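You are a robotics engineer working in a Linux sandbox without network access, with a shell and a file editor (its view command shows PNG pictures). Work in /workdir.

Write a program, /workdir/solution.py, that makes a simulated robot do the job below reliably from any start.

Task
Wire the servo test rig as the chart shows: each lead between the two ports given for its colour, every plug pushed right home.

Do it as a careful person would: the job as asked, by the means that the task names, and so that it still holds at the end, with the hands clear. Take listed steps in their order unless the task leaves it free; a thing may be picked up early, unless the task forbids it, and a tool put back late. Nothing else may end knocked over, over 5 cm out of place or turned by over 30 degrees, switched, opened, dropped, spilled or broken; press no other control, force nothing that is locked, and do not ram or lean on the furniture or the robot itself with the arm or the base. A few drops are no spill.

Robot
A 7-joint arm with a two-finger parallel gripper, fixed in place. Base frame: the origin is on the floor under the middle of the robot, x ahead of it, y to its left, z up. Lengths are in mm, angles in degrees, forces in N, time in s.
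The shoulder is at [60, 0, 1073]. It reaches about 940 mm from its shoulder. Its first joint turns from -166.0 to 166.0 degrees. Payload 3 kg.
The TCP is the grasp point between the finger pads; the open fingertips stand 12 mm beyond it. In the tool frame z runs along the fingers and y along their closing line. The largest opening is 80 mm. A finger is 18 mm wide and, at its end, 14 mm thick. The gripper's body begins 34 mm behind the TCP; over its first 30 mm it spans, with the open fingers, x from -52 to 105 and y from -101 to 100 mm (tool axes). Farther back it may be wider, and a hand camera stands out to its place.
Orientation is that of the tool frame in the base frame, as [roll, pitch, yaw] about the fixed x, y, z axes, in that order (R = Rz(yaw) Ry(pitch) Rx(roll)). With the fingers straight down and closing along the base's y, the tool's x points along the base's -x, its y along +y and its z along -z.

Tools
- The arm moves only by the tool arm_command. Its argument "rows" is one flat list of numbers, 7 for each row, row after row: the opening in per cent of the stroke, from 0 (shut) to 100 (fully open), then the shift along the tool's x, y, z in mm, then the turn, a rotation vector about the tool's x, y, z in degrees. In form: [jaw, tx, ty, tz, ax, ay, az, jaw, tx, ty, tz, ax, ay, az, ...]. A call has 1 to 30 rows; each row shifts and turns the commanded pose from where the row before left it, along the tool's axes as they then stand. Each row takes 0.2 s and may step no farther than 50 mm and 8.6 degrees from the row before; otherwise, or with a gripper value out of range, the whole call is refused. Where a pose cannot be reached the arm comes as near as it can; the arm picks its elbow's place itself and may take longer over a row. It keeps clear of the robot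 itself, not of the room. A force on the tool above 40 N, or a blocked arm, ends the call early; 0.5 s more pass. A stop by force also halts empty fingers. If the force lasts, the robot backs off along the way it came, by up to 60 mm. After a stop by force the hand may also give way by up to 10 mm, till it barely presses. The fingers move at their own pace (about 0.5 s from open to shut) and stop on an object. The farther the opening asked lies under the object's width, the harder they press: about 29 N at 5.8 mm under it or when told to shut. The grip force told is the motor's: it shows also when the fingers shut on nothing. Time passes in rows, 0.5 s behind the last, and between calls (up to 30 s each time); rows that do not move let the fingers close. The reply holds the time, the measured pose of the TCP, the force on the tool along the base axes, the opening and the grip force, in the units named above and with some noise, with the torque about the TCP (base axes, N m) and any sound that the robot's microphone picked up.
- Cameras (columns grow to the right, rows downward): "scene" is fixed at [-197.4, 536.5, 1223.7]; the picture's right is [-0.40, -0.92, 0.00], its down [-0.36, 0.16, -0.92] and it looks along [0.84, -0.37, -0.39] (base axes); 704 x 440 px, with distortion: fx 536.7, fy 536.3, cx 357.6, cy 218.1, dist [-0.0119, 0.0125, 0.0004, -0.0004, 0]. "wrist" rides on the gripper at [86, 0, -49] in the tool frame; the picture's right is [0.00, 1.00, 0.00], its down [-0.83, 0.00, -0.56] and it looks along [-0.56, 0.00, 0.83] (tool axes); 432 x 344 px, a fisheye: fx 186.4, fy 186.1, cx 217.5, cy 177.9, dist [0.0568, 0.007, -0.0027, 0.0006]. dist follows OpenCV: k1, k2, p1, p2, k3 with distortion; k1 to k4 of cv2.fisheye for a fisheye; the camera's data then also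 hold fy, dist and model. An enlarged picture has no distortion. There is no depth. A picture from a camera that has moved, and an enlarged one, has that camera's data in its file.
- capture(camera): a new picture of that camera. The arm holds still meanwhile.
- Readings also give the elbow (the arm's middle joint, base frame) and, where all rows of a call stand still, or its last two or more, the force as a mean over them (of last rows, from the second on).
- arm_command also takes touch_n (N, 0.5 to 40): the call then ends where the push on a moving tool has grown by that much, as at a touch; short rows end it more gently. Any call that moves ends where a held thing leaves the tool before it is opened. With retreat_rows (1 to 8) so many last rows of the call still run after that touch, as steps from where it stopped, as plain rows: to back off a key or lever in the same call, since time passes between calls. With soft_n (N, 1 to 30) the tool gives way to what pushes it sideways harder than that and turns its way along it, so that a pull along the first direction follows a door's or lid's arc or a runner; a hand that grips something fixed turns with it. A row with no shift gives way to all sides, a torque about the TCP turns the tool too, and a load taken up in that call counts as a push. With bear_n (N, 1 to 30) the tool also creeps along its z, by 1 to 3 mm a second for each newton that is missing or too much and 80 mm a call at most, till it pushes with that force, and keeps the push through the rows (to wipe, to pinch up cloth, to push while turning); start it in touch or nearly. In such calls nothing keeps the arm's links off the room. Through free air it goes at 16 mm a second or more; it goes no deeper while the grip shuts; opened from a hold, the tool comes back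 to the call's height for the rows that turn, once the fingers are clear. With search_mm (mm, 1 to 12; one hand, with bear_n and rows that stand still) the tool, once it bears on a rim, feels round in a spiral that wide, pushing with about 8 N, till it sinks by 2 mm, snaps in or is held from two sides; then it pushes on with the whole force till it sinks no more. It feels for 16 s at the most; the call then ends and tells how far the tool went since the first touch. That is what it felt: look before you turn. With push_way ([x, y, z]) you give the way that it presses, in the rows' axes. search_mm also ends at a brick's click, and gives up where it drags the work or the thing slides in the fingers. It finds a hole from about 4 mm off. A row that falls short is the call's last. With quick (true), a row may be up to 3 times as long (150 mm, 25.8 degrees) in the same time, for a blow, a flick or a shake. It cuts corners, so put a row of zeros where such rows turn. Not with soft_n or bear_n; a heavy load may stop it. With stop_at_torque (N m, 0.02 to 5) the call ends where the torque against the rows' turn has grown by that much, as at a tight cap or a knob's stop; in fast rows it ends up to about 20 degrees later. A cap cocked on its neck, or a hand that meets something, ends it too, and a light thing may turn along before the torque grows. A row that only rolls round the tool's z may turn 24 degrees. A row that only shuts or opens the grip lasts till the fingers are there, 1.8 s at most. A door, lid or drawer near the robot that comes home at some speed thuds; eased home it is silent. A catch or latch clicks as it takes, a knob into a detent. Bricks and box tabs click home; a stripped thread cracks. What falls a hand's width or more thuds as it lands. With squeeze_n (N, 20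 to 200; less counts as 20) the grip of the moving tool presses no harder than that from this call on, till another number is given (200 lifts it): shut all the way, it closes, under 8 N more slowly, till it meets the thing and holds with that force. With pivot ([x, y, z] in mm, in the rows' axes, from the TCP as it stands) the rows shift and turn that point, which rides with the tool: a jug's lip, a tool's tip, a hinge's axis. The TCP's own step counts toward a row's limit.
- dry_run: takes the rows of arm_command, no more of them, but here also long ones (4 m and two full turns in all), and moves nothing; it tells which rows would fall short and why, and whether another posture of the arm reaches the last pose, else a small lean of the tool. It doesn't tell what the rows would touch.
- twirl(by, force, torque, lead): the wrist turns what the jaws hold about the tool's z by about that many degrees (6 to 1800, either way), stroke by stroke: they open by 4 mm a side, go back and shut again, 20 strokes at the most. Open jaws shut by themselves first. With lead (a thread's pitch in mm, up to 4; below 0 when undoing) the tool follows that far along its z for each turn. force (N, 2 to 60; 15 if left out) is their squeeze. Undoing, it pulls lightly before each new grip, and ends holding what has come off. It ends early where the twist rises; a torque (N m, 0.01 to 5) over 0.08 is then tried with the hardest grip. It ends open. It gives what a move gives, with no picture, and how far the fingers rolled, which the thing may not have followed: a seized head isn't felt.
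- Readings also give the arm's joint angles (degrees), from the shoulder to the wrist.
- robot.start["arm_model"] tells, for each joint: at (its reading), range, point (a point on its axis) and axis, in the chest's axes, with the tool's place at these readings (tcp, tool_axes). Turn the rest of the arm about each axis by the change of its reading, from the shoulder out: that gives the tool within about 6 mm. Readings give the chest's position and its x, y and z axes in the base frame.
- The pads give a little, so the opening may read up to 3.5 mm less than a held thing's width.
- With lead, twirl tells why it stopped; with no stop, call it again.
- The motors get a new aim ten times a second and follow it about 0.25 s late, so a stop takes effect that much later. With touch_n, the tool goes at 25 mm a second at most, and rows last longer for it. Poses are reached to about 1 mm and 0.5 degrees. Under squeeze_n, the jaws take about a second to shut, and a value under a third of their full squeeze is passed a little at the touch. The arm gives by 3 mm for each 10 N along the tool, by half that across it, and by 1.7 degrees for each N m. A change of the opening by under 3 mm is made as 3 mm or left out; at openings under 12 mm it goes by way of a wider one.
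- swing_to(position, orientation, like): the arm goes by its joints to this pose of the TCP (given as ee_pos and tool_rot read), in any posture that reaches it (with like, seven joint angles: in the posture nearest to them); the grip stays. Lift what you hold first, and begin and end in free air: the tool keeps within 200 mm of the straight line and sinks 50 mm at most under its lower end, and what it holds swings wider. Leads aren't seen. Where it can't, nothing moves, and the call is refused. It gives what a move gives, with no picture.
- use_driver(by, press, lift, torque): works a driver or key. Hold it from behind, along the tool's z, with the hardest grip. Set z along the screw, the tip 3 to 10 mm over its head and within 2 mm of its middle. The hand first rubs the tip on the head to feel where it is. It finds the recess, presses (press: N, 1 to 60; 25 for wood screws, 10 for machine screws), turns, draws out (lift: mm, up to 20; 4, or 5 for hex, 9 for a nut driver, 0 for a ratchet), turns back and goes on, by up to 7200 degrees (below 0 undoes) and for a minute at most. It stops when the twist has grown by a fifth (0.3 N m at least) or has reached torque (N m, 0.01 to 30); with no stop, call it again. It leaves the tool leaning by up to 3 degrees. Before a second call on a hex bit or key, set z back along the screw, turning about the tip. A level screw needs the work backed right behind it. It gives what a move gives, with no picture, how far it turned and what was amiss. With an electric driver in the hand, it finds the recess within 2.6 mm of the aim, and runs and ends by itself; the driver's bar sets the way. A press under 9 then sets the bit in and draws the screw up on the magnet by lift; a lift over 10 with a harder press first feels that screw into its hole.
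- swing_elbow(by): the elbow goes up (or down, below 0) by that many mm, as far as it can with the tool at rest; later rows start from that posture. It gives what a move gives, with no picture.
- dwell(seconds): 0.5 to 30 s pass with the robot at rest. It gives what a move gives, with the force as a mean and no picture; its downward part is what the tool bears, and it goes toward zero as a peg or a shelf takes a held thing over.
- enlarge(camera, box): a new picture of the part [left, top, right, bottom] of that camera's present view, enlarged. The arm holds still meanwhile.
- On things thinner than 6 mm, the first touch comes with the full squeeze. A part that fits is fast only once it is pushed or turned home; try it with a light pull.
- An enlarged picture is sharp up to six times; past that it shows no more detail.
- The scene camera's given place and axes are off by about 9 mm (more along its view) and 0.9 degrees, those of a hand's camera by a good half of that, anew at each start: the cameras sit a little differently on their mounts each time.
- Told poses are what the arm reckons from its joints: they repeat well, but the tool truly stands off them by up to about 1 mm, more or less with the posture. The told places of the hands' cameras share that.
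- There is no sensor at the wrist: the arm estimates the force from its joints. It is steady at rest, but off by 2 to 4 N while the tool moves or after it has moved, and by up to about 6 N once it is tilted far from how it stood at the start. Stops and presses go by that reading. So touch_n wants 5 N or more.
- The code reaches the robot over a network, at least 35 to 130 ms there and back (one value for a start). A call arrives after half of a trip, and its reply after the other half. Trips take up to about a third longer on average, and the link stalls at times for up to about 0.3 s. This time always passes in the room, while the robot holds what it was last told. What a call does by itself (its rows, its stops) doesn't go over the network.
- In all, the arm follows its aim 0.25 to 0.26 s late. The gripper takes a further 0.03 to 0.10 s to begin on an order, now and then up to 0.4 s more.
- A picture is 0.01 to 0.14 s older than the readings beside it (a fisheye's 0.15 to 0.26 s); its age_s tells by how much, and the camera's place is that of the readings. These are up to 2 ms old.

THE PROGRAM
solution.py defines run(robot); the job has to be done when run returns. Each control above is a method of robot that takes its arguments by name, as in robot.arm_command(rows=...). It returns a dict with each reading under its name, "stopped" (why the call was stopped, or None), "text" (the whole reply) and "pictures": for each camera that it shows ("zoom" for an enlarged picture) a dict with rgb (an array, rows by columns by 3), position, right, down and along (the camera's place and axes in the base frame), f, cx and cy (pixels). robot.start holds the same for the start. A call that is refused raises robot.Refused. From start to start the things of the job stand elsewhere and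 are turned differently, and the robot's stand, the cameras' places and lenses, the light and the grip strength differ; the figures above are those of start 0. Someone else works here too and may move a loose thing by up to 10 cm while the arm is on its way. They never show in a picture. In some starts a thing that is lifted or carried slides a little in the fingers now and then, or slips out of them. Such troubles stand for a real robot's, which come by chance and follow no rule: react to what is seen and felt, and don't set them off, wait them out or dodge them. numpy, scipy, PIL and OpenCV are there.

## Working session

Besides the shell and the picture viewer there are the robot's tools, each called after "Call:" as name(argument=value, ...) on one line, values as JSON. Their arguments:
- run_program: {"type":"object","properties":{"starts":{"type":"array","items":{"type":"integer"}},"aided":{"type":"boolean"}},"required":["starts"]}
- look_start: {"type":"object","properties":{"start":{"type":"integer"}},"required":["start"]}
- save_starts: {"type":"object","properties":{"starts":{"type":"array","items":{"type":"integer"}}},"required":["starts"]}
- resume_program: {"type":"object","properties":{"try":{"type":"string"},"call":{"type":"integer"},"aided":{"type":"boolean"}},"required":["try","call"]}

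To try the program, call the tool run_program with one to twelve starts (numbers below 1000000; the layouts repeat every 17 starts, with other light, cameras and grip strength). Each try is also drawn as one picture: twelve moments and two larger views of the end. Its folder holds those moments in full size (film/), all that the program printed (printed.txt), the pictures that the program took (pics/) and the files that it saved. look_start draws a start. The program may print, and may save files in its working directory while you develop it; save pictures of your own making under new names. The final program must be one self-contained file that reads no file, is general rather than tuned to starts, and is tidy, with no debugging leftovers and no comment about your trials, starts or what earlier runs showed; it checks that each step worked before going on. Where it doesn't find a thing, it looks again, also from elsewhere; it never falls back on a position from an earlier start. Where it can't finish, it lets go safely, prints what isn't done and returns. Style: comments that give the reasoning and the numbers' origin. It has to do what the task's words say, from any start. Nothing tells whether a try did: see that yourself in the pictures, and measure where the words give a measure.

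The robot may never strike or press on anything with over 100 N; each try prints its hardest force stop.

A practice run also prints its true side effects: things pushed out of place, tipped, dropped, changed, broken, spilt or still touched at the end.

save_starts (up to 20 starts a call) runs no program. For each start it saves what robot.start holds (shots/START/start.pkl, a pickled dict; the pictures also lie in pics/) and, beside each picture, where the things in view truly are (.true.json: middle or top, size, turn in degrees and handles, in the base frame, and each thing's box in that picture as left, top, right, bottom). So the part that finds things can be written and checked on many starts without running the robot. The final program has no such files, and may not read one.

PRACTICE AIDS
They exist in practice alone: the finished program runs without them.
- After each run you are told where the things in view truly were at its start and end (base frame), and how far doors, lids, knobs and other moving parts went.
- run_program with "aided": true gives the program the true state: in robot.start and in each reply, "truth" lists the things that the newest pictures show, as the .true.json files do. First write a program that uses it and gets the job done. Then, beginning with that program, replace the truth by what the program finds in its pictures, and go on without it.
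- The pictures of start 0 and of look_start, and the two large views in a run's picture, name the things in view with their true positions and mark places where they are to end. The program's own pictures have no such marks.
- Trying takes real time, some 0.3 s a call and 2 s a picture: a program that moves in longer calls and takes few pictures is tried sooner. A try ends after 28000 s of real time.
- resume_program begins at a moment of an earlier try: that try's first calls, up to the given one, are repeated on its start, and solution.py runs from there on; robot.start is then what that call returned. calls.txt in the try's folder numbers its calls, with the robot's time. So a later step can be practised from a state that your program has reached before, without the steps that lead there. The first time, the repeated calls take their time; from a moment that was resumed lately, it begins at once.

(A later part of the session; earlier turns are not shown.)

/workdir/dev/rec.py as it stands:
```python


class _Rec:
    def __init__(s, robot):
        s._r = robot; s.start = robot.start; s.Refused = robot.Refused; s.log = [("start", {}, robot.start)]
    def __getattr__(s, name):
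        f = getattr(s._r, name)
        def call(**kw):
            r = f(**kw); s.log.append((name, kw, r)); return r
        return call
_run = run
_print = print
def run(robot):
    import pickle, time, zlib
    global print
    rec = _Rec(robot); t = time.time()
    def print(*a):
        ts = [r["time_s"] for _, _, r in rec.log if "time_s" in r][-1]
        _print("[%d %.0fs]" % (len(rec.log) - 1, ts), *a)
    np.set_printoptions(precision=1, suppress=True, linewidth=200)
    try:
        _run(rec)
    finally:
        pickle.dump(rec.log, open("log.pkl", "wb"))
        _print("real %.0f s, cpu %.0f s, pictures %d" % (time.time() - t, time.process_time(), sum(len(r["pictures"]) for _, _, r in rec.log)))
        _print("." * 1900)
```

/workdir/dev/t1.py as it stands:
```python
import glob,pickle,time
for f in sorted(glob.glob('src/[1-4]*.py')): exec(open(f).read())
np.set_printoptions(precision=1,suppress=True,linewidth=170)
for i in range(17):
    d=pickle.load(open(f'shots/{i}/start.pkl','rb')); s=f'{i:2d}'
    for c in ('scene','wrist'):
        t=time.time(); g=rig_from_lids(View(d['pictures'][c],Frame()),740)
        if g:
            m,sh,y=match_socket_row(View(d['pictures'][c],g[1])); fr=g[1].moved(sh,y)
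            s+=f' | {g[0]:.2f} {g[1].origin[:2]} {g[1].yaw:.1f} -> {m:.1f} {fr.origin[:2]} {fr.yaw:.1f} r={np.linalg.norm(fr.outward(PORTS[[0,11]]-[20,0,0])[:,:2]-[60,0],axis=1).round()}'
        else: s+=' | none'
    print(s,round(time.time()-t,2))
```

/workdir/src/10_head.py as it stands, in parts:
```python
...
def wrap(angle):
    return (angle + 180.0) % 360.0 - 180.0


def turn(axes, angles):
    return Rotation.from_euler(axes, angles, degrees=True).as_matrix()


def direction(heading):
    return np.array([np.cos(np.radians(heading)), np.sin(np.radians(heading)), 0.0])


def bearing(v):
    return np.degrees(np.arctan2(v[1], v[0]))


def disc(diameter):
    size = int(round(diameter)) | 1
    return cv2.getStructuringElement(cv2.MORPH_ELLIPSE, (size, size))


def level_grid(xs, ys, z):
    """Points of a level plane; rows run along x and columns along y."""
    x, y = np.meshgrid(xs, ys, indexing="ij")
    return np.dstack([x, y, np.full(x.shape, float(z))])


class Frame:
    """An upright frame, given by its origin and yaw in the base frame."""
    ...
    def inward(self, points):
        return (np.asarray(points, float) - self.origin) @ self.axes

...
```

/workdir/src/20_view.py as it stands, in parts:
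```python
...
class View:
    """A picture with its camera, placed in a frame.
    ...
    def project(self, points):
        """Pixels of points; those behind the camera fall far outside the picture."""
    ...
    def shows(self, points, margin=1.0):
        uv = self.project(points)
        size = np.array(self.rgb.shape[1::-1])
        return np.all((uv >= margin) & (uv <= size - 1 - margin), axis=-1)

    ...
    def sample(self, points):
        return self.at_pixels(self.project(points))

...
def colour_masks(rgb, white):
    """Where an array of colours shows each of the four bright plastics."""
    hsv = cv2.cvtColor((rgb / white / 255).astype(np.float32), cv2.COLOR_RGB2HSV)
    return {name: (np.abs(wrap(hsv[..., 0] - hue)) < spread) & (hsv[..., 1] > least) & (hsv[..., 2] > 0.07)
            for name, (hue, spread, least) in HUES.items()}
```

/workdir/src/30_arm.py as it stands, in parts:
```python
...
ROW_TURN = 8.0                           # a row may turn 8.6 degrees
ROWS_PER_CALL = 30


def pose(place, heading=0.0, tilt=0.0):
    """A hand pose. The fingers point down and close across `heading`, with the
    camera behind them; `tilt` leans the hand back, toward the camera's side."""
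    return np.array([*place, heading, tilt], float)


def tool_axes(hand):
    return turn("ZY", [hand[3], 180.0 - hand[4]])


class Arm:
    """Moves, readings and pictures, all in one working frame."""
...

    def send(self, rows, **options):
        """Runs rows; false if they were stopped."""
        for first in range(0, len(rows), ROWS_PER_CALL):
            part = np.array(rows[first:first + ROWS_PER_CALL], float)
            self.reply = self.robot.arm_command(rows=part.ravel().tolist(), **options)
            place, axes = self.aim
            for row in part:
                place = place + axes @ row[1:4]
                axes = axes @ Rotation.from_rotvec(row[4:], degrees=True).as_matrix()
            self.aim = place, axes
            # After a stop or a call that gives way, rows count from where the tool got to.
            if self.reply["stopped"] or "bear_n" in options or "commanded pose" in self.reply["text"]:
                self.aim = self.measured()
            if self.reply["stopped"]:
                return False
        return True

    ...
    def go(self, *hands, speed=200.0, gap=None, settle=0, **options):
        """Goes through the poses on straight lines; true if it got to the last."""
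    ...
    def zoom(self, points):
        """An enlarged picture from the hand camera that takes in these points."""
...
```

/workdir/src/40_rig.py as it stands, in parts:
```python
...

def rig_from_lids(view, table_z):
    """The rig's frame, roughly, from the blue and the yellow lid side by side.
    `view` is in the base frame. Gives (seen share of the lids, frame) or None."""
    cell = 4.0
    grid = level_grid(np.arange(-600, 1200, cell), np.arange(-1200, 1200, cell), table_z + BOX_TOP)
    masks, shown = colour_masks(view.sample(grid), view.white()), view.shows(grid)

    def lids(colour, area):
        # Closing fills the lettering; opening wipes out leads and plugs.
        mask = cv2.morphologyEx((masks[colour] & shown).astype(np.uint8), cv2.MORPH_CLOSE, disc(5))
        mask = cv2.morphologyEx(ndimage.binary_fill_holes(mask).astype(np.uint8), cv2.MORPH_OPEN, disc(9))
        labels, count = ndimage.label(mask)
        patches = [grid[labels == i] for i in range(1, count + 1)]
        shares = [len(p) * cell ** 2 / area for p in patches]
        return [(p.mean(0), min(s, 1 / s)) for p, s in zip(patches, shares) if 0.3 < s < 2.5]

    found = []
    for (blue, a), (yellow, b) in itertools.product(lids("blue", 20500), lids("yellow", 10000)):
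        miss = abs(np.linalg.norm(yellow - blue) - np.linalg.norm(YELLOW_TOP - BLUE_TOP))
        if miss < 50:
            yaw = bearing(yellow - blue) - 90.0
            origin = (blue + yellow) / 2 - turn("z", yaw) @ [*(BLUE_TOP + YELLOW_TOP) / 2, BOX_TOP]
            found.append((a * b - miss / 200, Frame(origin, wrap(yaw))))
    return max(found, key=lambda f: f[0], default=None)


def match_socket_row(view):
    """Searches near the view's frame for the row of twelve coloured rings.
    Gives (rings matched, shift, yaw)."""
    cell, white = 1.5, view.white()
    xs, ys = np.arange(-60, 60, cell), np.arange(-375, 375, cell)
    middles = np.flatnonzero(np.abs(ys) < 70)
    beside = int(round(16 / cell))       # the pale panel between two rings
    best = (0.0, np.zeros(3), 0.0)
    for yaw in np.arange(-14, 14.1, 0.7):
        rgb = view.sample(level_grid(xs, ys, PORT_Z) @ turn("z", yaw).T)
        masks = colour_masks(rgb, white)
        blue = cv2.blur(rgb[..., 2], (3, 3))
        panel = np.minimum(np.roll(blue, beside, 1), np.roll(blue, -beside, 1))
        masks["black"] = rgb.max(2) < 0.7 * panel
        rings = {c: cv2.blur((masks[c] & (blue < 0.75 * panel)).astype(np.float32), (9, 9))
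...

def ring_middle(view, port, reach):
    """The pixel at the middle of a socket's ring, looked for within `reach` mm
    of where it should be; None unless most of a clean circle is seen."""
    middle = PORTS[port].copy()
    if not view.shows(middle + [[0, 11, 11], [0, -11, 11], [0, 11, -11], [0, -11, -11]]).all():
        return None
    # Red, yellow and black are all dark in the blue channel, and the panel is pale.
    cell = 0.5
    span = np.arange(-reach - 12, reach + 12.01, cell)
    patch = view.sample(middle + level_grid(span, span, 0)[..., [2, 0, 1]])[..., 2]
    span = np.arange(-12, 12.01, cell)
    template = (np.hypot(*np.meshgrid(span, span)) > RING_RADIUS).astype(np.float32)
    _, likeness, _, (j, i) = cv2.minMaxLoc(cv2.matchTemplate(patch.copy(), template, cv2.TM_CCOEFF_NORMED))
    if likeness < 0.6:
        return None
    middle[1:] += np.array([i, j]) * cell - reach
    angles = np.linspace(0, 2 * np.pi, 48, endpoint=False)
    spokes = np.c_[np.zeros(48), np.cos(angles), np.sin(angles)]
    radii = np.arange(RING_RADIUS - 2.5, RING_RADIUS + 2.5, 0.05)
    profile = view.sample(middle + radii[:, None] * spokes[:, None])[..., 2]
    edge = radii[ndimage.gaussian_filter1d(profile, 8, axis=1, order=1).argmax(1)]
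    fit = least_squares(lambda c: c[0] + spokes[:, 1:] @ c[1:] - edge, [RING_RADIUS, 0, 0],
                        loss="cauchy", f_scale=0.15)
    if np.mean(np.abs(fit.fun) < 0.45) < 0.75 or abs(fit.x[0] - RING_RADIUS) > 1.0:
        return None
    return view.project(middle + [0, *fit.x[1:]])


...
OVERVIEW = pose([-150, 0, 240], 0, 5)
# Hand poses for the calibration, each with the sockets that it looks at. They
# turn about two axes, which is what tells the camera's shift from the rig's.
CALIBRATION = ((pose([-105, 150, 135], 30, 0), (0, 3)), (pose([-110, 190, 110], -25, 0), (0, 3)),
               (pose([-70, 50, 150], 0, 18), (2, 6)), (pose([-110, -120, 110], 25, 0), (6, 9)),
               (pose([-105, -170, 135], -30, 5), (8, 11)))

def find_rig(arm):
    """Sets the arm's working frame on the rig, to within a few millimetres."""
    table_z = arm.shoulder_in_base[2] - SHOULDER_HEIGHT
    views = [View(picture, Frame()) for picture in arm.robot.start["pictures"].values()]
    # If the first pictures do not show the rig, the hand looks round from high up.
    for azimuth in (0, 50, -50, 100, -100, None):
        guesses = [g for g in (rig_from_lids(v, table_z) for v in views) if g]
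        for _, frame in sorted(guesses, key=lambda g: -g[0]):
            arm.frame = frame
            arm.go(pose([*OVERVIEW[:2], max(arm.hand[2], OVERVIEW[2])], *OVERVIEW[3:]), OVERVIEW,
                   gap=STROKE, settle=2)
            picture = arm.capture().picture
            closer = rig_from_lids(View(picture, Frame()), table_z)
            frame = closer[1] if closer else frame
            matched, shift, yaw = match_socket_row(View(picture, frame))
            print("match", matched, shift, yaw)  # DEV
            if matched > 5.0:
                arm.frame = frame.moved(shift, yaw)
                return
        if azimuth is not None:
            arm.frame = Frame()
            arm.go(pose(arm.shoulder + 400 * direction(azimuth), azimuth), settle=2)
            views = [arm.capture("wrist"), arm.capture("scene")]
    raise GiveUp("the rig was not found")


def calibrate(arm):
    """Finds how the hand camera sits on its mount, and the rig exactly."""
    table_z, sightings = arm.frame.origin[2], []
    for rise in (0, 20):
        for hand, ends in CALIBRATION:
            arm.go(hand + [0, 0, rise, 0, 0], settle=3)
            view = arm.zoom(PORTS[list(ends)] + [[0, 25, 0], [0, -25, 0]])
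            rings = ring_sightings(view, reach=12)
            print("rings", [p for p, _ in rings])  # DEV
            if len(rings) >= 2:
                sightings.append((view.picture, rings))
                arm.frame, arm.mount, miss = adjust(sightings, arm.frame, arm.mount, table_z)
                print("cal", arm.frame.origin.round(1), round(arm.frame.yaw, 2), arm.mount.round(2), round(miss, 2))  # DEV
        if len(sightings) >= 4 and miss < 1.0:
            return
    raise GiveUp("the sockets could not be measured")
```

View /workdir/v/a.png

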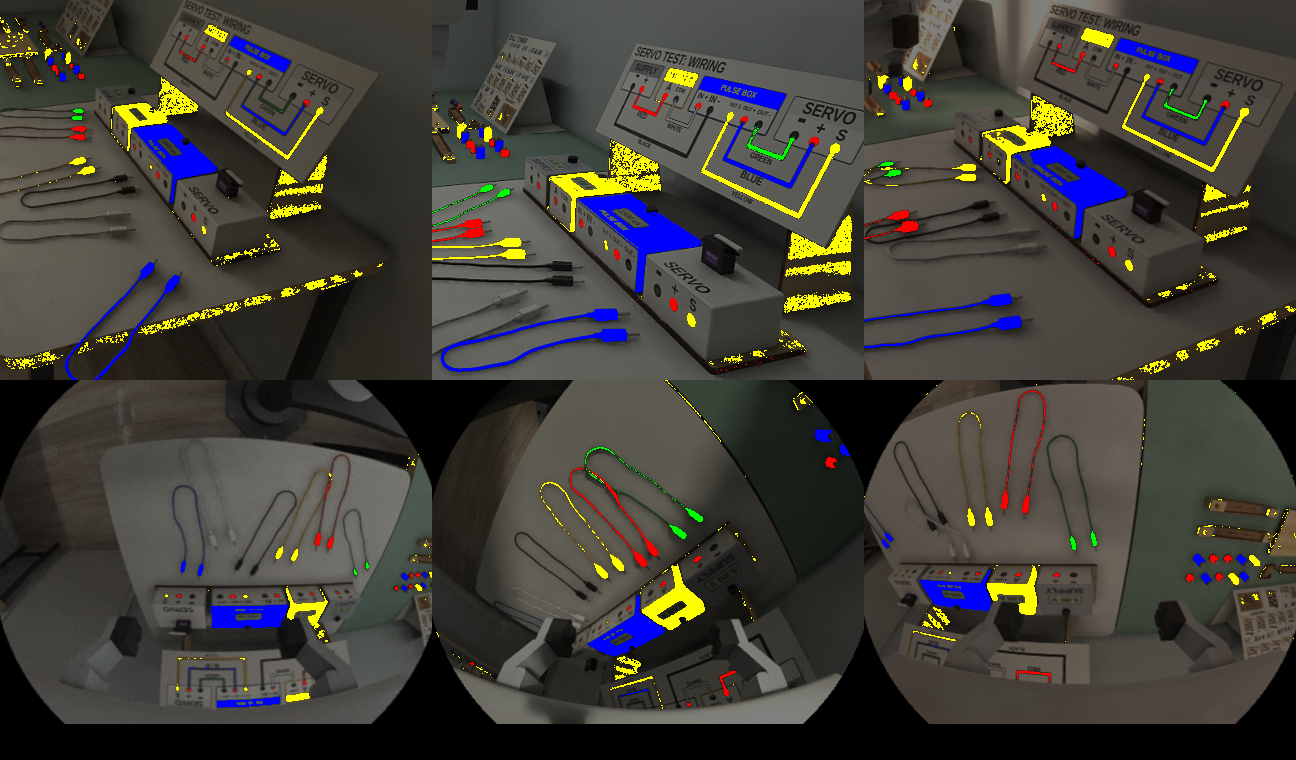

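```bash
cd /workdir; python3 - <<'EOF'
s=open('src/40_rig.py').read()
a=s.index('def rig_from_lids'); b=s.index('def ring_middle')
s=s[:a]+'''def rig_from_lids(view, table_z):
    """The rig's frame, roughly, from the blue and the yellow lid side by side.
    `view` is in the base frame. Gives (seen share of the lids, frame) or None."""
    cell, white = 4.0, view.white()
    grid = level_grid(np.arange(-600, 1200, cell), np.arange(-1200, 1200, cell), table_z + BOX_TOP)
    blue = (colour_masks(view.sample(grid), white)["blue"] & view.shows(grid)).astype(np.uint8)
    # Closing fills the lettering; opening wipes out leads and plugs.
    blue = cv2.morphologyEx(cv2.morphologyEx(blue, cv2.MORPH_CLOSE, disc(9)), cv2.MORPH_OPEN, disc(9))
    labels, count = ndimage.label(blue)
    lids = {colour: level_grid(np.linspace(-46, 46, 7), np.linspace(-half, half, 9) + y, 0).reshape(-1, 3)
            for colour, half, y in (("blue", 98, 0.0), ("yellow", 46, YELLOW_TOP[1] - BLUE_TOP[1]))}
    shifts = level_grid(np.arange(-48, 49, 6), np.arange(-48, 49, 6), 0).reshape(-1, 1, 3)
    found = []
    for patch in (grid[labels == i] for i in range(1, count + 1)):
        if not 6000 < len(patch) * cell ** 2 < 50000:
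            continue
        middles = patch.mean(0) + shifts
        # The rig's face is turned toward the robot.
        for yaw in bearing(patch.mean(0)) + np.arange(-60, 61, 2):
            share = np.prod([colour_masks(view.sample(middles + lid @ turn("z", yaw).T), white)[colour].mean(1)
                             for colour, lid in lids.items()], axis=0)
            origin = middles[share.argmax(), 0] - turn("z", yaw) @ [*BLUE_TOP, BOX_TOP]
            found.append((share.max(), Frame(origin, wrap(yaw))))
    return max((f for f in found if f[0] > 0.15), key=lambda f: f[0], default=None)


def match_socket_row(view):
    """Searches near the view's frame for the row of twelve coloured rings.
    Gives (rings matched, shift, yaw)."""
    cell, white = 1.5, view.white()
    xs, ys = np.arange(-45, 45, cell), np.arange(-375, 375, cell)
    middles = np.flatnonzero(np.abs(ys) < 60)
    beside = int(round(16 / cell))       # the pale panel between two rings
    best = (0.0, np.zeros(3), 0.0)
    for yaw in np.arange(-10, 10.1, 0.5):
        rgb = cv2.blur(view.sample(level_grid(xs, ys, PORT_Z) @ turn("z", yaw).T) / white, (7, 7))
        r, g, b = np.moveaxis(rgb, 2, 0)
        panel = np.minimum(np.roll(b, beside, 1), np.roll(b, -beside, 1)) + 1.0
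        contrast = {"red": r - g, "yellow": g - b, "black": panel - rgb.max(2)}
        rings = {c: np.tanh(np.minimum(v, panel - b).clip(0) / panel / 0.25) for c, v in contrast.items()}
        score = sum(rings[c][:, middles + int(round(y / cell))] for c, y in zip(PORT_RINGS, PORT_Y))
        i, j = np.unravel_index(score.argmax(), score.shape)
        if score[i, j] > best[0]:
            best = (score[i, j], turn("z", yaw) @ [xs[i], ys[middles[j]], 0.0], yaw)
    return best


'''+s[b:]
s=s.replace('matched > 5.0','matched > 6.5')
open('src/40_rig.py','w').write(s)
s=open('src/30_arm.py').read()
s=s.replace('''    def send(self''','''    def stretch(self, hand):
        """How far the wrist's centre is from the shoulder in this pose."""
        along = tool_axes(hand)[:, 2]
        to_wrist = hand[:3] - WRIST_BACK * along - self.shoulder
        return np.hypot(to_wrist @ along, np.linalg.norm(np.cross(to_wrist, along)) - WRIST_ASIDE)

    def viewpoint(self, camera, heading=0.0, tilt=0.0):
        """The hand pose that puts the camera at this place, or as near as the arm reaches."""
        hand = pose(camera, heading, tilt)
        hand[:3] -= tool_axes(hand) @ (self.camera_place + self.camera_axes @ self.mount[:3])
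        while self.stretch(hand) > MOST_STRETCH:
            hand[:3] += 3.0 * direction(bearing(self.shoulder - hand[:3]))
        return hand

    def send(self''')
s=s.replace('''ROWS_PER_CALL = 30
''','''ROWS_PER_CALL = 30
# From the arm's model: the wrist's centre lies 207 behind the TCP and 88 beside
# the tool's axis, and gets 719 from the shoulder with the elbow straight.
WRIST_BACK, WRIST_ASIDE, MOST_STRETCH = 207.0, 88.0, 702.0
''')
open('src/30_arm.py','w').write(s)
s=open('src/40_rig.py').read()
s=s.replace('''((pose([-105, 150, 135], 30, 0), (0, 3)), (pose([-110, 190, 110], -25, 0), (0, 3)),
               (pose([-70, 50, 150], 0, 18), (2, 6)), (pose([-110, -120, 110], 25, 0), (6, 9)),
               (pose([-105, -170, 135], -30, 5), (8, 11)))''','''(([-180, 100, 185], 35, 0, (0, 3)), ([-150, 235, 160], -25, -5, (0, 3)),
               ([-175, 50, 160], 0, 20, (2, 6)), ([-160, -165, 160], 25, 0, (6, 9)),
               ([-180, -115, 180], -35, 5, (8, 11)))''')
s=s.replace('''# Hand poses for the calibration, each with the sockets that it looks at. They
# turn about''','''# The camera's place, the heading, the tilt and the sockets looked at. The poses
# turn about''')
s=s.replace('''for hand, ends in CALIBRATION:
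            arm.go(hand + [0, 0, rise, 0, 0], settle=3)''','''for camera, heading, tilt, ends in CALIBRATION:
            arm.go(arm.viewpoint(np.add(camera, [0, 0, rise]), heading, tilt), settle=3)''')
open('src/40_rig.py','w').write(s)
EOF
python3 dev/t1.py | cut -c1-170
cat > dev/e2.py <<'EOF'
def run(robot):
    arm=Arm(robot); find_rig(arm); calibrate(arm)
    tr={}
    def truth():
        for t in robot.log[-1][2]['truth']:
            if 'plug' in t['name']: tr[tuple(t['centre'])]=t
    for y in (-270,0,270):
        arm.go(arm.viewpoint([-260,y*.9,330],0,-12),settle=2)
        arm.zoom([[-380,y,0],[0,y,0],[-190,y-200,0],[-190,y+200,0]]); truth()
    arm.go(arm.viewpoint([-170,0,330],0,28),settle=2)
    arm.zoom([[190,230,200],[190,0,200]]); arm.zoom([[190,-230,200],[190,0,200]])
    ts=sorted(tr.values(),key=lambda t:-arm.frame.inward(t['centre'])[1])
    k=int(arm.frame.origin[0]*10)%6
    sel=[ts[k]]+[t for t in ts if 'black' in t['name']][:1]+[t for t in ts if 'white' in t['name']]
    for t in sel:
        c=arm.frame.inward(t['centre']); h=wrap(t['yaw']+90-arm.frame.yaw); c=c-4.5*direction(h)
        sq=np.array([[1,0,0],[-1,0,0],[0,1,0],[0,-1,0]])
        arm.go(arm.viewpoint(c+[-10,0,150],0,0),settle=2); arm.zoom(c+55*sq)
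        if c[0]<-60: arm.go(pose(c+[-10,0,85],h,5),settle=2,gap=24); arm.zoom(c+40*sq)
    arm.go(pose([-120,0,150],0,0),settle=2,gap=24)
    sc=View(robot.start['pictures']['scene'],arm.frame)
    b=bearing(sc.place-arm.place); h=min((wrap(b+90),wrap(b-90)),key=abs)
    arm.go(pose([-120,0,200],h,0),settle=2); uv=sc.project(arm.place+[0,0,40])
    try: robot.enlarge(camera='scene',box=[int(uv[0]-100),max(0,int(uv[1]-62)),int(uv[0]+100),int(uv[1]+62)])
    except robot.Refused: pass
    import pickle; pickle.dump((arm.frame.origin,arm.frame.yaw,arm.mount),open('cal.pkl','wb'))
EOF
cat src/[1-4]*.py dev/e2.py dev/rec.py > solution.py
```

```text
 0 | 0.73 [637.6 305.7] 45.7 -> 9.9 [649.3 302.3] 44.2 r=[618. 768.] | 0.67 [647.9 324.7] 42.5 -> 8.5 [643.8 316.1] 46.0 r=[617. 772.] 0.8
 1 | 0.64 [643.7 315.8] 46.4 -> 9.1 [649.  314.7] 44.9 r=[624. 773.] | 0.71 [637.4 306.4] 45.7 -> 8.5 [647.  303.2] 44.7 r=[614. 768.] 0.51
 2 | 0.71 [709.4 317.7] 46.0 -> 10.2 [710.4 323. ] 45.0 r=[670. 835.] | 0.46 [712.6 307.9] 47.5 -> 9.1 [715.7 309. ] 45.5 r=[660. 841.] 0.5
 3 | 0.65 [ 640.6 -173.2] 0.4 -> 9.1 [ 645.1 -183.6] 0.4 r=[570. 726.] | 0.62 [ 616.3 -178.1] -0.6 -> 9.7 [ 620.9 -185.6] 0.4 r=[546. 708.] 0.51
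 4 | 0.72 [712.7 320.8] 46.6 -> 8.5 [717.  320.8] 45.1 r=[671. 842.] | 0.66 [703.8 304.1] 44.0 -> 9.2 [709.1 307.3] 45.0 r=[657. 832.] 0.51
 5 | 0.59 [615.1 459.8] 45.0 -> 10.6 [623.6 457.7] 45.0 r=[728. 782.] | 0.69 [620.9 443.5] 42.9 -> 10.1 [637.8 441.2] 44.4 r=[724. 788.] 0.52
 6 | 0.73 [684.1 336.3] 46.4 -> 9.1 [678.6 345.7] 45.9 r=[662. 811.] | 0.69 [671.6 330.3] 42.4 -> 9.6 [670.5 331.3] 44.9 r=[650. 797.] 0.51
 7 | 0.72 [ 627.8 -105.9] 0.4 -> 7.6 [ 628.7 -122.4] -2.1 r=[577. 666.] | 0.41 [597.6 -61.3] -1.4 -> 8.8 [611.3 -74.5] 1.1 r=[561. 637.] 0.52
 8 | 0.64 [570.8 378.6] 44.8 -> 7.9 [566.5 384.9] 45.3 r=[636. 707.] | 0.75 [574.3 389.9] 47.0 -> 6.2 [579.5 382.4] 44.5 r=[644. 716.] 0.52
 9 | 0.60 [ 586.1 -179.7] -5.9 -> 9.0 [ 595.3 -169.3] -0.9 r=[529. 673.] | 0.47 [ 617.2 -146.6] -0.1 -> 10.7 [ 620.2 -149.6] -0.1 r=[554. 683.] 0.52
10 | 0.68 [ 304.5 -585.8] -44.1 -> 9.4 [ 307.7 -589. ] -45.1 r=[573. 766.] | 0.62 [ 307.7 -566.9] -46.0 -> 8.5 [ 307.7 -571.1] -45.5 r=[563. 746.] 0.78
11 | 0.78 [ 285.3 -607.4] -44.9 -> 9.1 [ 288.5 -608.4] -44.9 r=[571. 785.] | 0.71 [ 267.7 -602.5] -43.9 -> 10.1 [ 268.9 -607.8] -44.4 r=[555. 786.] 0.5
12 | 0.73 [716.1 314.3] 46.1 -> 10.3 [726.8 310.1] 45.6 r=[668. 852.] | 0.69 [703.8 314.9] 46.5 -> 7.1 [713.4 311.8] 45.5 r=[661. 838.] 0.51
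13 | 0.61 [ 602.4 -101. ] -2.3 -> 9.2 [ 614.8 -115.7] 1.7 r=[548. 666.] | 0.75 [ 621.4 -148.6] 0.3 -> 8.8 [ 618.5 -142.6] -0.7 r=[556. 675.] 0.5
14 | 0.67 [603.4 399. ] 48.8 -> 10.5 [601.3 403.3] 45.3 r=[669. 746.] | 0.71 [597.1 407.3] 45.7 -> 9.6 [605.6 405.2] 44.7 r=[675. 748.] 0.49
15 | 0.68 [590.6 434.8] 44.1 -> 10.3 [598.1 435.7] 43.6 r=[703. 745.] | 0.56 [545.6 446. ] 42.1 -> 9.7 [565.7 445. ] 45.1 r=[690. 723.] 0.5
16 | 0.57 [624.2 429.9] 45.5 -> 10.6 [622. 432.] 45.5 r=[703. 774.] | 0.76 [617.2 422.9] 46.2 -> 11.0 [607.7 424.1] 44.2 r=[695. 753.] 0.49
```

Call:
run_program(starts=[0,2,4,5,7,10,11,15,16,23,25,29], aided=true)

```text
start 0: the program ran to its end; ended at 45 s after 40 calls; force stops 0; side effects: none; picture: runs/005_start0/film.png
truly, at the start (base frame, mm): green test lead middle [336.0, 365.0, 742.0]; green test plug middle [396.0, 484.0, 746.0], turned -36.0 degrees; green test plug middle [433.0, 457.0, 746.0], turned -36.0 degrees; red test lead middle [359.0, 255.0, 742.0]; red test plug middle [420.0, 370.0, 746.0], turned -38.0 degrees; red test plug middle [457.0, 341.0, 746.0], turned -38.0 degrees; yellow test lead middle [475.0, 144.0, 742.0]; yellow test plug middle [525.0, 268.0, 746.0], turned -32.0 degrees; yellow test plug middle [564.0, 243.0, 746.0], turned -32.0 degrees; black test lead middle [585.0, 104.0, 744.0]; black test plug middle [631.0, 228.0, 746.0], turned -30.0 degrees; black test plug middle [668.0, 202.0, 746.0], turned -29.0 degrees; white test lead middle [615.0, 60.0, 742.0]; white test plug middle [698.0, 163.0, 746.0], turned -44.0 degrees; white test plug middle [728.0, 130.0, 746.0], turned -49.0 degrees; blue test lead middle [681.0, -88.0, 742.0]
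truly, at the end (base frame, mm): green test lead middle [336.0, 365.0, 742.0]; green test plug middle [396.0, 484.0, 746.0], turned -36.0 degrees; green test plug middle [433.0, 457.0, 746.0], turned -36.0 degrees; red test lead middle [359.0, 255.0, 742.0]; red test plug middle [420.0, 370.0, 746.0], turned -38.0 degrees; red test plug middle [457.0, 341.0, 746.0], turned -38.0 degrees; yellow test lead middle [475.0, 144.0, 742.0]; yellow test plug middle [525.0, 268.0, 746.0], turned -32.0 degrees; yellow test plug middle [564.0, 243.0, 746.0], turned -32.0 degrees; black test lead middle [585.0, 104.0, 744.0]; black test plug middle [631.0, 228.0, 746.0], turned -30.0 degrees; black test plug middle [668.0, 202.0, 746.0], turned -29.0 degrees; white test lead middle [615.0, 60.0, 742.0]; white test plug middle [698.0, 163.0, 746.0], turned -44.0 degrees; white test plug middle [728.0, 130.0, 746.0], turned -49.0 degrees; blue test lead middle [681.0, -88.0, 742.0]
351978 [0.1 3.  0. ] -1.0
[4 7s] rings [0, 1, 2, 3]
[4 7s] cal [643.7 302.  742.1] 44.76 [-0.  -0.7  4.5  0.2 -0.2 -0.1  0.1] 0.05
[6 10s] rings [0, 1, 2, 3]
[6 10s] cal [642.5 306.7 742.1] 44.71 [ 2.6  0.8  8.2 -0.3 -0.4 -0.3 -0. ] 0.09
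[8 12s] rings [2, 3, 4, 5, 6]
[8 12s] cal [642.5 307.1 740.8] 44.85 [ 2.5 -0.2  9.3 -0.4 -0.4 -0.5  0. ] 0.06
[10 15s] rings [6, 7, 8, 9]
[10 15s] cal [642.7 307.7 739.5] 45.09 [ 2.1 -1.1 10.6 -0.4 -0.2 -0.6 -0.1] 0.15
[12 18s] rings [8, 9, 10, 11]
[12 18s] cal [642.6 307.8 739.7] 45.07 [ 2.5 -1.1 10.5 -0.5 -0.3 -0.6 -0. ] 0.1
real 45 s, cpu 2 s, pictures 22
............................................................................................................................................................................................................................................................................................................................................................................................................................................................................................................................................................................................................................................................................................................................................................................................................................................................................................................................................................................................................................................................................................................................................................................................................................................................................................................................................................................................................................................................................................................................................................................................................................................................................................................................................................................................................................................................................................................................................................................

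start 2: the program ran to its end; ended at 46 s after 40 calls; force stops 0; side effects: none; picture: runs/005_start2/film.png
truly, at the start (base frame, mm): green test lead middle [405.0, 339.0, 742.0]; green test plug middle [432.0, 469.0, 746.0], turned -22.0 degrees; green test plug middle [475.0, 452.0, 746.0], turned -22.0 degrees; red test lead middle [393.0, 256.0, 745.0]; red test plug middle [471.0, 364.0, 746.0], turned -45.0 degrees; red test plug middle [521.0, 299.0, 750.0], turned -62.0 degrees; yellow test lead middle [502.0, 270.0, 742.0]; yellow test plug middle [624.0, 324.0, 746.0], turned -73.0 degrees; yellow test plug middle [635.0, 278.0, 746.0], turned -76.0 degrees; black test lead middle [566.0, 158.0, 742.0]; black test plug middle [680.0, 221.0, 746.0], turned -71.0 degrees; black test plug middle [695.0, 177.0, 746.0], turned -71.0 degrees; white test lead middle [743.0, 5.0, 742.0]; white test plug middle [739.0, 136.0, 746.0], turned -10.0 degrees; white test plug middle [784.0, 133.0, 746.0], turned -9.0 degrees; blue test lead middle [714.0, -21.0, 745.0]
truly, at the end (base frame, mm): green test lead middle [405.0, 339.0, 742.0]; green test plug middle [432.0, 469.0, 746.0], turned -22.0 degrees; green test plug middle [475.0, 452.0, 746.0], turned -22.0 degrees; red test lead middle [393.0, 256.0, 745.0]; red test plug middle [471.0, 364.0, 746.0], turned -45.0 degrees; red test plug middle [521.0, 299.0, 750.0], turned -62.0 degrees; yellow test lead middle [502.0, 270.0, 742.0]; yellow test plug middle [624.0, 324.0, 746.0], turned -73.0 degrees; yellow test plug middle [635.0, 278.0, 746.0], turned -76.0 degrees; black test lead middle [566.0, 158.0, 742.0]; black test plug middle [680.0, 221.0, 746.0], turned -71.0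 degrees; black test plug middle [695.0, 177.0, 746.0], turned -71.0 degrees; white test lead middle [743.0, 5.0, 742.0]; white test plug middle [739.0, 136.0, 746.0], turned -10.0 degrees; white test plug middle [784.0, 133.0, 746.0], turned -9.0 degrees; blue test lead middle [714.0, -21.0, 745.0]
41461 [ 3.  -1.5  0. ] -0.5
[4 7s] rings [0, 1, 2, 3]
[4 7s] cal [711.2 308.2 740.3] 45.21 [-0.  -0.1  0.4  0.1 -0.1 -0.1  0. ] 0.05
[6 10s] rings [1, 2, 3]
[6 10s] cal [713.6 307.1 739.8] 45.19 [-2.7  0.1  0.2  0.3 -0.1  0.1  0. ] 0.05
[8 12s] rings [2, 3, 4, 5, 6]
[8 12s] cal [713.3 306.4 740.3] 44.96 [-2.8  0.3 -0.3  0.3 -0.   0.2  0.1] 0.06
[10 14s] rings [6, 7, 8, 9]
[10 14s] cal [713.4 306.5 740.4] 44.97 [-2.4  0.5 -0.2  0.3 -0.1  0.2  0. ] 0.06
[12 17s] rings [8, 9, 10, 11]
[12 17s] cal [713.3 306.5 740.4] 44.97 [-2.5  0.4 -0.1  0.3 -0.1  0.2 -0. ] 0.05
real 38 s, cpu 2 s, pictures 22
............................................................................................................................................................................................................................................................................................................................................................................................................................................................................................................................................................................................................................................................................................................................................................................................................................................................................................................................................................................................................................................................................................................................................................................................................................................................................................................................................................................................................................................................................................................................................................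................................................................................................................................................................................................................................................................................................................................................................................................................

start 4: the program ran to its end; ended at 44 s after 38 calls; force stops 0; side effects: none; picture: runs/005_start4/film.png
truly, at the start (base frame, mm): green test lead middle [355.0, 391.0, 742.0]; green test plug middle [466.0, 465.0, 746.0], turned -66.0 degrees; green test plug middle [484.0, 422.0, 746.0], turned -67.0 degrees; red test lead middle [478.0, 279.0, 743.0]; red test plug middle [532.0, 403.0, 746.0], turned -33.0 degrees; red test plug middle [561.0, 369.0, 746.0], turned -27.0 degrees; yellow test lead middle [460.0, 215.0, 743.0]; yellow test plug middle [571.0, 281.0, 746.0], turned -70.0 degrees; yellow test plug middle [582.0, 267.0, 746.0], turned -58.0 degrees; black test lead middle [569.0, 221.0, 742.0]; black test plug middle [676.0, 299.0, 746.0], turned -71.0 degrees; black test plug middle [691.0, 255.0, 746.0], turned -71.0 degrees; white test lead middle [646.0, 45.0, 742.0]; white test plug middle [729.0, 153.0, 746.0], turned -40.0 degrees; white test plug middle [751.0, 119.0, 746.0], turned -48.0 degrees; blue test lead middle [710.0, 23.0, 744.0]
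truly, at the end (base frame, mm): green test lead middle [355.0, 391.0, 742.0]; green test plug middle [466.0, 465.0, 746.0], turned -66.0 degrees; green test plug middle [484.0, 422.0, 746.0], turned -67.0 degrees; red test lead middle [478.0, 279.0, 743.0]; red test plug middle [532.0, 403.0, 746.0], turned -33.0 degrees; red test plug middle [561.0, 369.0, 746.0], turned -27.0 degrees; yellow test lead middle [460.0, 215.0, 743.0]; yellow test plug middle [571.0, 281.0, 746.0], turned -70.0 degrees; yellow test plug middle [582.0, 267.0, 746.0], turned -58.0 degrees; black test lead middle [569.0, 221.0, 742.0]; black test plug middle [676.0, 299.0, 746.0], turned -71.0 degrees; black test plug middle [691.0, 255.0, 746.0], turned -71.0 degrees; white test lead middle [646.0, 45.0, 742.0]; white test plug middle [729.0, 153.0, 746.0], turned -40.0 degrees; white test plug middle [751.0, 119.0, 746.0], turned -48.0 degrees; blue test lead middle [710.0, 23.0, 744.0]
72400068 [ 3. -0.  0.] -0.5
[4 7s] rings [0, 1, 2, 3]
[4 7s] cal [710.3 307.2 740.2] 45.19 [-0.  -0.   0.1 -0.1  0.1  0.1 -0. ] 0.02
[6 10s] rings [1, 2, 3]
[6 10s] cal [713.6 307.8 739.8] 45.08 [-3.   0.6  1.6 -0.2  0.   0.1 -0. ] 0.02
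[8 12s] rings [2, 3, 4, 5, 6]
[8 12s] cal [713.4 307.4 740.7] 44.98 [-3.6  0.8  0.8 -0.2  0.1  0.1  0.1] 0.03
[10 14s] rings [6, 7, 8, 9]
[10 14s] cal [713.4 307.3 740.6] 44.96 [-3.7  0.7  0.6 -0.2  0.2  0.1  0.1] 0.05
[12 17s] rings [8, 9, 10, 11]
[12 17s] cal [713.4 307.1 740.4] 44.97 [-4.4  0.5  0.6 -0.2  0.3  0.1  0.1] 0.11
real 43 s, cpu 2 s, pictures 21
............................................................................................................................................................................................................................................................................................................................................................................................................................................................................................................................................................................................................................................................................................................................................................................................................................................................................................................................................................................................................................................................................................................................................................................................................................................................................................................................................................................................................................................................................................................................................................................................................................................................................................................................................................................................................................................................................................................................................................................

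start 5: the program ran to its end; ended at 41 s after 34 calls; force stops 0; side effects: none; picture: runs/005_start5/film.png
truly, at the start (base frame, mm): green test lead middle [336.0, 526.0, 742.0]; green test plug middle [358.0, 657.0, 746.0], turned -19.0 degrees; green test plug middle [401.0, 642.0, 746.0], turned -19.0 degrees; red test lead middle [338.0, 314.0, 742.0]; red test plug middle [409.0, 424.0, 746.0], turned -42.0 degrees; red test plug middle [434.0, 400.0, 746.0], turned -38.0 degrees; yellow test lead middle [428.0, 404.0, 743.0]; yellow test plug middle [529.0, 488.0, 746.0], turned -59.0 degrees; yellow test plug middle [553.0, 448.0, 746.0], turned -59.0 degrees; black test lead middle [474.0, 325.0, 742.0]; black test plug middle [593.0, 367.0, 746.0], turned -83.0 degrees; black test plug middle [609.0, 323.0, 746.0], turned -83.0 degrees; white test lead middle [631.0, 212.0, 742.0]; white test plug middle [695.0, 329.0, 746.0], turned -38.0 degrees; white test plug middle [731.0, 300.0, 746.0], turned -38.0 degrees; blue test lead middle [711.0, 27.0, 742.0]
truly, at the end (base frame, mm): green test lead middle [336.0, 526.0, 742.0]; green test plug middle [358.0, 657.0, 746.0], turned -19.0 degrees; green test plug middle [401.0, 642.0, 746.0], turned -19.0 degrees; red test lead middle [338.0, 314.0, 742.0]; red test plug middle [409.0, 424.0, 746.0], turned -42.0 degrees; red test plug middle [434.0, 400.0, 746.0], turned -38.0 degrees; yellow test lead middle [428.0, 404.0, 743.0]; yellow test plug middle [529.0, 488.0, 746.0], turned -59.0 degrees; yellow test plug middle [553.0, 448.0, 746.0], turned -59.0 degrees; black test lead middle [474.0, 325.0, 742.0]; black test plug middle [593.0, 367.0, 746.0], turned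 -83.0 degrees; black test plug middle [609.0, 323.0, 746.0], turned -83.0 degrees; white test lead middle [631.0, 212.0, 742.0]; white test plug middle [695.0, 329.0, 746.0], turned -38.0 degrees; white test plug middle [731.0, 300.0, 746.0], turned -38.0 degrees; blue test lead middle [711.0, 27.0, 742.0]
2036326 [6.  1.3 0. ] -1.5
[4 6s] rings [0, 1, 2, 3]
[4 6s] cal [648.2 446.8 740.3] 45.03 [-0.  -0.   0.1 -0.1  0.1  0.1 -0. ] 0.04
[6 9s] rings [0, 1, 2, 3]
[6 9s] cal [644.7 447.2 740.8] 44.78 [ 2.3 -0.   1.1 -0.3  0.3  0.1 -0.1] 0.08
[8 12s] rings [2, 3, 4, 5, 6]
[8 12s] cal [644.9 448.1 739.8] 45.12 [ 1.6 -1.1  1.9 -0.4  0.5 -0.2 -0. ] 0.08
[10 14s] rings [6, 7, 8, 9]
[10 14s] cal [644.7 447.8 740.2] 45.03 [ 1.4 -0.9  1.4 -0.4  0.5 -0.2 -0. ] 0.08
[12 17s] rings [8, 9, 10, 11]
[12 17s] cal [644.5 448.  740.5] 44.98 [ 2.4 -0.9  1.4 -0.5  0.3 -0.1 -0. ] 0.12
real 41 s, cpu 2 s, pictures 19
....................................................................................................................................................................................................................................................................................................................................................................................................................................................................................................................................................................................................................................................................................................................................................................................................................................................................................................................................................................................................................................................................................................................................................................................................................................................................................................................................................................................................................................................................................................................................................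........................................................................................................................................................................................................................................................................................................................................................................................................................

start 7: the program ran to its end; ended at 41 s after 36 calls; force stops 0; side effects: none; picture: runs/005_start7/film.png
truly, at the start (base frame, mm): green test lead middle [433.0, 177.0, 742.0]; green test plug middle [556.0, 227.0, 746.0], turned -78.0 degrees; green test plug middle [566.0, 182.0, 746.0], turned -78.0 degrees; red test lead middle [346.0, 97.0, 742.0]; red test plug middle [476.0, 85.0, 746.0], turned -105.0 degrees; red test plug middle [464.0, 41.0, 746.0], turned -105.0 degrees; yellow test lead middle [368.0, -19.0, 742.0]; yellow test plug middle [501.0, -4.0, 746.0], turned -93.0 degrees; yellow test plug middle [498.0, -49.0, 746.0], turned -93.0 degrees; black test lead middle [375.0, -193.0, 742.0]; black test plug middle [490.0, -131.0, 746.0], turned -72.0 degrees; black test plug middle [504.0, -175.0, 746.0], turned -72.0 degrees; white test lead middle [494.0, -184.0, 745.0]; white test plug middle [584.0, -92.0, 746.0], turned -93.0 degrees; white test plug middle [581.0, -138.0, 746.0], turned -93.0 degrees; blue test lead middle [428.0, -465.0, 741.0]
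truly, at the end (base frame, mm): green test lead middle [433.0, 177.0, 742.0]; green test plug middle [556.0, 227.0, 746.0], turned -78.0 degrees; green test plug middle [566.0, 182.0, 746.0], turned -78.0 degrees; red test lead middle [346.0, 97.0, 742.0]; red test plug middle [476.0, 85.0, 746.0], turned -105.0 degrees; red test plug middle [464.0, 41.0, 746.0], turned -105.0 degrees; yellow test lead middle [368.0, -19.0, 742.0]; yellow test plug middle [501.0, -4.0, 746.0], turned -93.0 degrees; yellow test plug middle [498.0, -49.0, 746.0], turned -93.0 degrees; black test lead middle [375.0, -193.0, 742.0]; black test plug middle [490.0, -131.0, 746.0], turned -72.0 degrees; black test plug middle [504.0, -175.0, 746.0], turned -72.0 degrees; white test lead middle [494.0, -184.0, 745.0]; white test plug middle [584.0, -92.0, 746.0], turned -93.0 degrees; white test plug middle [581.0, -138.0, 746.0], turned -93.0 degrees; blue test lead middle [428.0, -465.0, 741.0]
87549197009432 [10.7 10.3  0. ] -1.0
[4 7s] rings [0, 1, 2, 3]
[4 7s] cal [614.7 -86.  737.1] 0.3 [ 0.   1.  -6.3 -0.  -0.1 -0.1 -0. ] 0.04
[6 10s] rings [2, 3]
[6 10s] cal [622.  -86.7 735.6] 0.23 [-4.1  4.3 -1.6 -0.2 -0.3 -0.1 -0. ] 0.02
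[8 12s] rings [2, 3, 4, 5, 6]
[8 12s] cal [621.2 -87.3 738.4] -0.01 [-4.1  5.8 -4.2 -0.2 -0.3  0.1  0. ] 0.04
[10 14s] rings [6, 7, 8, 9]
[10 14s] cal [621.2 -87.2 738.2] 0.03 [-4.7  5.6 -4.1 -0.2 -0.2  0.1  0.1] 0.09
[12 17s] rings [8, 9, 10, 11]
[12 17s] cal [621.3 -87.4 738.1] 0.05 [-4.8  5.6 -4.1 -0.2 -0.2  0.1  0.1] 0.1
real 33 s, cpu 2 s, pictures 20
............................................................................................................................................................................................................................................................................................................................................................................................................................................................................................................................................................................................................................................................................................................................................................................................................................................................................................................................................................................................................................................................................................................................................................................................................................................................................................................................................................................................................................................................................................................................................................................................................................................................................................................................................................................................................................................................................................................................................................................

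start 10: the program ran to its end; ended at 46 s after 40 calls; force stops 0; side effects: none; picture: runs/005_start10/film.png
truly, at the start (base frame, mm): green test lead middle [415.0, -234.0, 742.0]; green test plug middle [491.0, -344.0, 746.0], turned -155.0 degrees; green test plug middle [449.0, -363.0, 746.0], turned -155.0 degrees; red test lead middle [198.0, -299.0, 742.0]; red test plug middle [315.0, -356.0, 746.0], turned -126.0 degrees; red test plug middle [288.0, -393.0, 746.0], turned -126.0 degrees; yellow test lead middle [247.0, -399.0, 742.0]; yellow test plug middle [378.0, -418.0, 746.0], turned -134.0 degrees; yellow test plug middle [346.0, -451.0, 746.0], turned -134.0 degrees; black test lead middle [93.0, -437.0, 742.0]; black test plug middle [196.0, -517.0, 746.0], turned -138.0 degrees; black test plug middle [162.0, -548.0, 746.0], turned -138.0 degrees; white test lead middle [59.0, -550.0, 742.0]; white test plug middle [171.0, -621.0, 746.0], turned -132.0 degrees; white test plug middle [140.0, -655.0, 746.0], turned -132.0 degrees; blue test lead middle [-39.0, -587.0, 742.0]
truly, at the end (base frame, mm): green test lead middle [415.0, -234.0, 742.0]; green test plug middle [491.0, -344.0, 746.0], turned -155.0 degrees; green test plug middle [449.0, -363.0, 746.0], turned -155.0 degrees; red test lead middle [198.0, -299.0, 742.0]; red test plug middle [315.0, -356.0, 746.0], turned -126.0 degrees; red test plug middle [288.0, -393.0, 746.0], turned -126.0 degrees; yellow test lead middle [247.0, -399.0, 742.0]; yellow test plug middle [378.0, -418.0, 746.0], turned -134.0 degrees; yellow test plug middle [346.0, -451.0, 746.0], turned -134.0 degrees; black test lead middle [93.0, -437.0, 742.0]; black test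 plug middle [196.0, -517.0, 746.0], turned -138.0 degrees; black test plug middle [162.0, -548.0, 746.0], turned -138.0 degrees; white test lead middle [59.0, -550.0, 742.0]; white test plug middle [171.0, -621.0, 746.0], turned -132.0 degrees; white test plug middle [140.0, -655.0, 746.0], turned -132.0 degrees; blue test lead middle [-39.0, -587.0, 742.0]
. ] -1.5
[4 7s] rings [0, 1, 2, 3]
[4 7s] cal [ 309.6 -571.   738.4] -45.48 [-0.   0.6 -3.5 -0.  -0.1 -0.  -0. ] 0.03
[6 10s] rings [1, 2, 3]
[6 10s] cal [ 308.  -572.1  738.7] -45.42 [-0.8 -0.5 -4.9 -0.  -0.2 -0.1 -0. ] 0.02
[8 12s] rings [2, 3, 4, 5, 6]
[8 12s] cal [ 308.4 -572.5  742. ] -45.16 [-1.9  0.7 -7.7 -0.1  0.1 -0.3  0. ] 0.05
[10 14s] rings [6, 7, 8, 9]
[10 14s] cal [ 308.9 -572.7  741.2] -44.97 [-2.   0.2 -6.7 -0.1  0.1 -0.4 -0.1] 0.11
[12 17s] rings [8, 9, 10, 11]
[12 17s] cal [ 308.9 -572.6  741.2] -45.0 [-1.8  0.1 -6.6 -0.1  0.1 -0.4 -0.1] 0.09
real 46 s, cpu 2 s, pictures 22
................................................................................................................................................................................................................................................................................................................................................................................................................................................................................................................................................................................................................................................................................................................................................................................................................................................................................................................................................................................................................................................................................................................................................................................................................................................................................................................................................................................................................................................................................................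............................................................................................................................................................................................................................................................................................................................................................................................................................................................................

start 11: the program ran to its end; ended at 44 s after 38 calls; force stops 0; side effects: none; picture: runs/005_start11/film.png
truly, at the start (base frame, mm): green test lead middle [303.0, -210.0, 742.0]; green test plug middle [395.0, -305.0, 746.0], turned -146.0 degrees; green test plug middle [359.0, -330.0, 746.0], turned -144.0 degrees; red test lead middle [208.0, -297.0, 742.0]; red test plug middle [330.0, -330.0, 746.0], turned -124.0 degrees; red test plug middle [302.0, -400.0, 746.0], turned -127.0 degrees; yellow test lead middle [267.0, -374.0, 743.0]; yellow test plug middle [368.0, -458.0, 746.0], turned -140.0 degrees; yellow test plug middle [337.0, -489.0, 746.0], turned -140.0 degrees; black test lead middle [78.0, -536.0, 742.0]; black test plug middle [199.0, -585.0, 746.0], turned -122.0 degrees; black test plug middle [175.0, -624.0, 746.0], turned -122.0 degrees; white test lead middle [-24.0, -544.0, 742.0]; white test plug middle [76.0, -632.0, 746.0], turned -141.0 degrees; white test plug middle [40.0, -661.0, 746.0], turned -141.0 degrees; blue test lead middle [-17.0, -688.0, 742.0]
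truly, at the end (base frame, mm): green test lead middle [303.0, -210.0, 742.0]; green test plug middle [395.0, -305.0, 746.0], turned -146.0 degrees; green test plug middle [359.0, -330.0, 746.0], turned -144.0 degrees; red test lead middle [208.0, -297.0, 742.0]; red test plug middle [330.0, -330.0, 746.0], turned -124.0 degrees; red test plug middle [302.0, -400.0, 746.0], turned -127.0 degrees; yellow test lead middle [267.0, -374.0, 743.0]; yellow test plug middle [368.0, -458.0, 746.0], turned -140.0 degrees; yellow test plug middle [337.0, -489.0, 746.0], turned -140.0 degrees; black test lead middle [78.0, -536.0, 742.0]; black test plug middle [199.0, -585.0, 746.0], turned -122.0 degrees; black test plug middle [175.0, -624.0, 746.0], turned -122.0 degrees; white test lead middle [-24.0, -544.0, 742.0]; white test plug middle [76.0, -632.0, 746.0], turned -141.0 degrees; white test plug middle [40.0, -661.0, 746.0], turned -141.0 degrees; blue test lead middle [-17.0, -688.0, 742.0]
 -0.5
[4 7s] rings [0, 1, 2, 3]
[4 7s] cal [ 270.1 -608.2  739. ] -44.54 [-0.   0.4 -2.4 -0.  -0.  -0.  -0. ] 0.0
[6 10s] rings [0, 1, 2, 3]
[6 10s] cal [ 271.4 -608.3  738.5] -44.73 [-1.   1.9  0.3 -0.1  0.2  0.1 -0.2] 0.21
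[8 12s] rings [2, 3, 4, 5, 6]
[8 12s] cal [ 272.  -608.7  738.3] -44.55 [-0.9  2.   0.5 -0.   0.1  0.  -0.3] 0.19
[10 14s] rings [6, 7, 8, 9]
[10 14s] cal [ 271.3 -608.2  739.2] -44.74 [-1.9  2.3 -0.5 -0.   0.3  0.1 -0.2] 0.28
[12 17s] rings [8, 9, 10, 11]
[12 17s] cal [ 271.7 -607.8  739.7] -44.84 [-0.2  2.2 -0.7 -0.2  0.1  0.2 -0.2] 0.28
real 41 s, cpu 2 s, pictures 21
............................................................................................................................................................................................................................................................................................................................................................................................................................................................................................................................................................................................................................................................................................................................................................................................................................................................................................................................................................................................................................................................................................................................................................................................................................................................................................................................................................................................................................................................................................................................................................................................................................................................................................................................................................................................................................................................................................................................................................................

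start 15: the program ran to its end; ended at 43 s after 38 calls; force stops 0; side effects: none; picture: runs/005_start15/film.png
truly, at the start (base frame, mm): green test lead middle [239.0, 517.0, 742.0]; green test plug middle [330.0, 614.0, 746.0], turned -53.0 degrees; green test plug middle [358.0, 578.0, 746.0], turned -53.0 degrees; red test lead middle [367.0, 356.0, 744.0]; red test plug middle [357.0, 486.0, 746.0], turned -6.0 degrees; red test plug middle [403.0, 481.0, 746.0], turned -6.0 degrees; yellow test lead middle [392.0, 325.0, 744.0]; yellow test plug middle [470.0, 435.0, 746.0], turned -43.0 degrees; yellow test plug middle [501.0, 401.0, 746.0], turned -45.0 degrees; black test lead middle [480.0, 282.0, 742.0]; black test plug middle [560.0, 385.0, 746.0], turned -48.0 degrees; black test plug middle [591.0, 351.0, 746.0], turned -48.0 degrees; white test lead middle [505.0, 219.0, 742.0]; white test plug middle [602.0, 310.0, 746.0], turned -57.0 degrees; white test plug middle [628.0, 271.0, 746.0], turned -57.0 degrees; blue test lead middle [594.0, 72.0, 742.0]
truly, at the end (base frame, mm): green test lead middle [239.0, 517.0, 742.0]; green test plug middle [330.0, 614.0, 746.0], turned -53.0 degrees; green test plug middle [358.0, 578.0, 746.0], turned -53.0 degrees; red test lead middle [367.0, 356.0, 744.0]; red test plug middle [357.0, 486.0, 746.0], turned -6.0 degrees; red test plug middle [403.0, 481.0, 746.0], turned -6.0 degrees; yellow test lead middle [392.0, 325.0, 744.0]; yellow test plug middle [470.0, 435.0, 746.0], turned -43.0 degrees; yellow test plug middle [501.0, 401.0, 746.0], turned -45.0 degrees; black test lead middle [480.0, 282.0, 742.0]; black test plug middle [560.0, 385.0, 746.0], turned -48.0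 degrees; black test plug middle [591.0, 351.0, 746.0], turned -48.0 degrees; white test lead middle [505.0, 219.0, 742.0]; white test plug middle [602.0, 310.0, 746.0], turned -57.0 degrees; white test plug middle [628.0, 271.0, 746.0], turned -57.0 degrees; blue test lead middle [594.0, 72.0, 742.0]
60402855 [10.5  4.4  0. ] -0.5
[4 6s] rings [0, 1, 2, 3]
[4 6s] cal [577.4 449.6 737.1] 44.94 [ 0.   1.  -6.  -0.  -0.1 -0.1 -0. ] 0.05
[6 9s] rings [0, 2, 3]
[6 9s] cal [573.2 449.2 737.7] 44.98 [ 3.3  0.5 -7.   0.   0.1 -0.1 -0.1] 0.05
[8 11s] rings [2, 3, 4, 5, 6]
[8 11s] cal [573.3 448.6 740.4] 44.81 [ 3.5  2.2 -9.2  0.1 -0.   0.1 -0.1] 0.05
[10 14s] rings [6, 7, 8, 9]
[10 14s] cal [573.5 449.1 739.8] 44.94 [ 4.   1.9 -8.4  0.1 -0.1  0.  -0.2] 0.08
[12 16s] rings [8, 9, 10, 11]
[12 16s] cal [573.7 449.  739.7] 44.97 [ 3.7  2.  -8.5  0.1 -0.1 -0.  -0.1] 0.1
real 36 s, cpu 2 s, pictures 21
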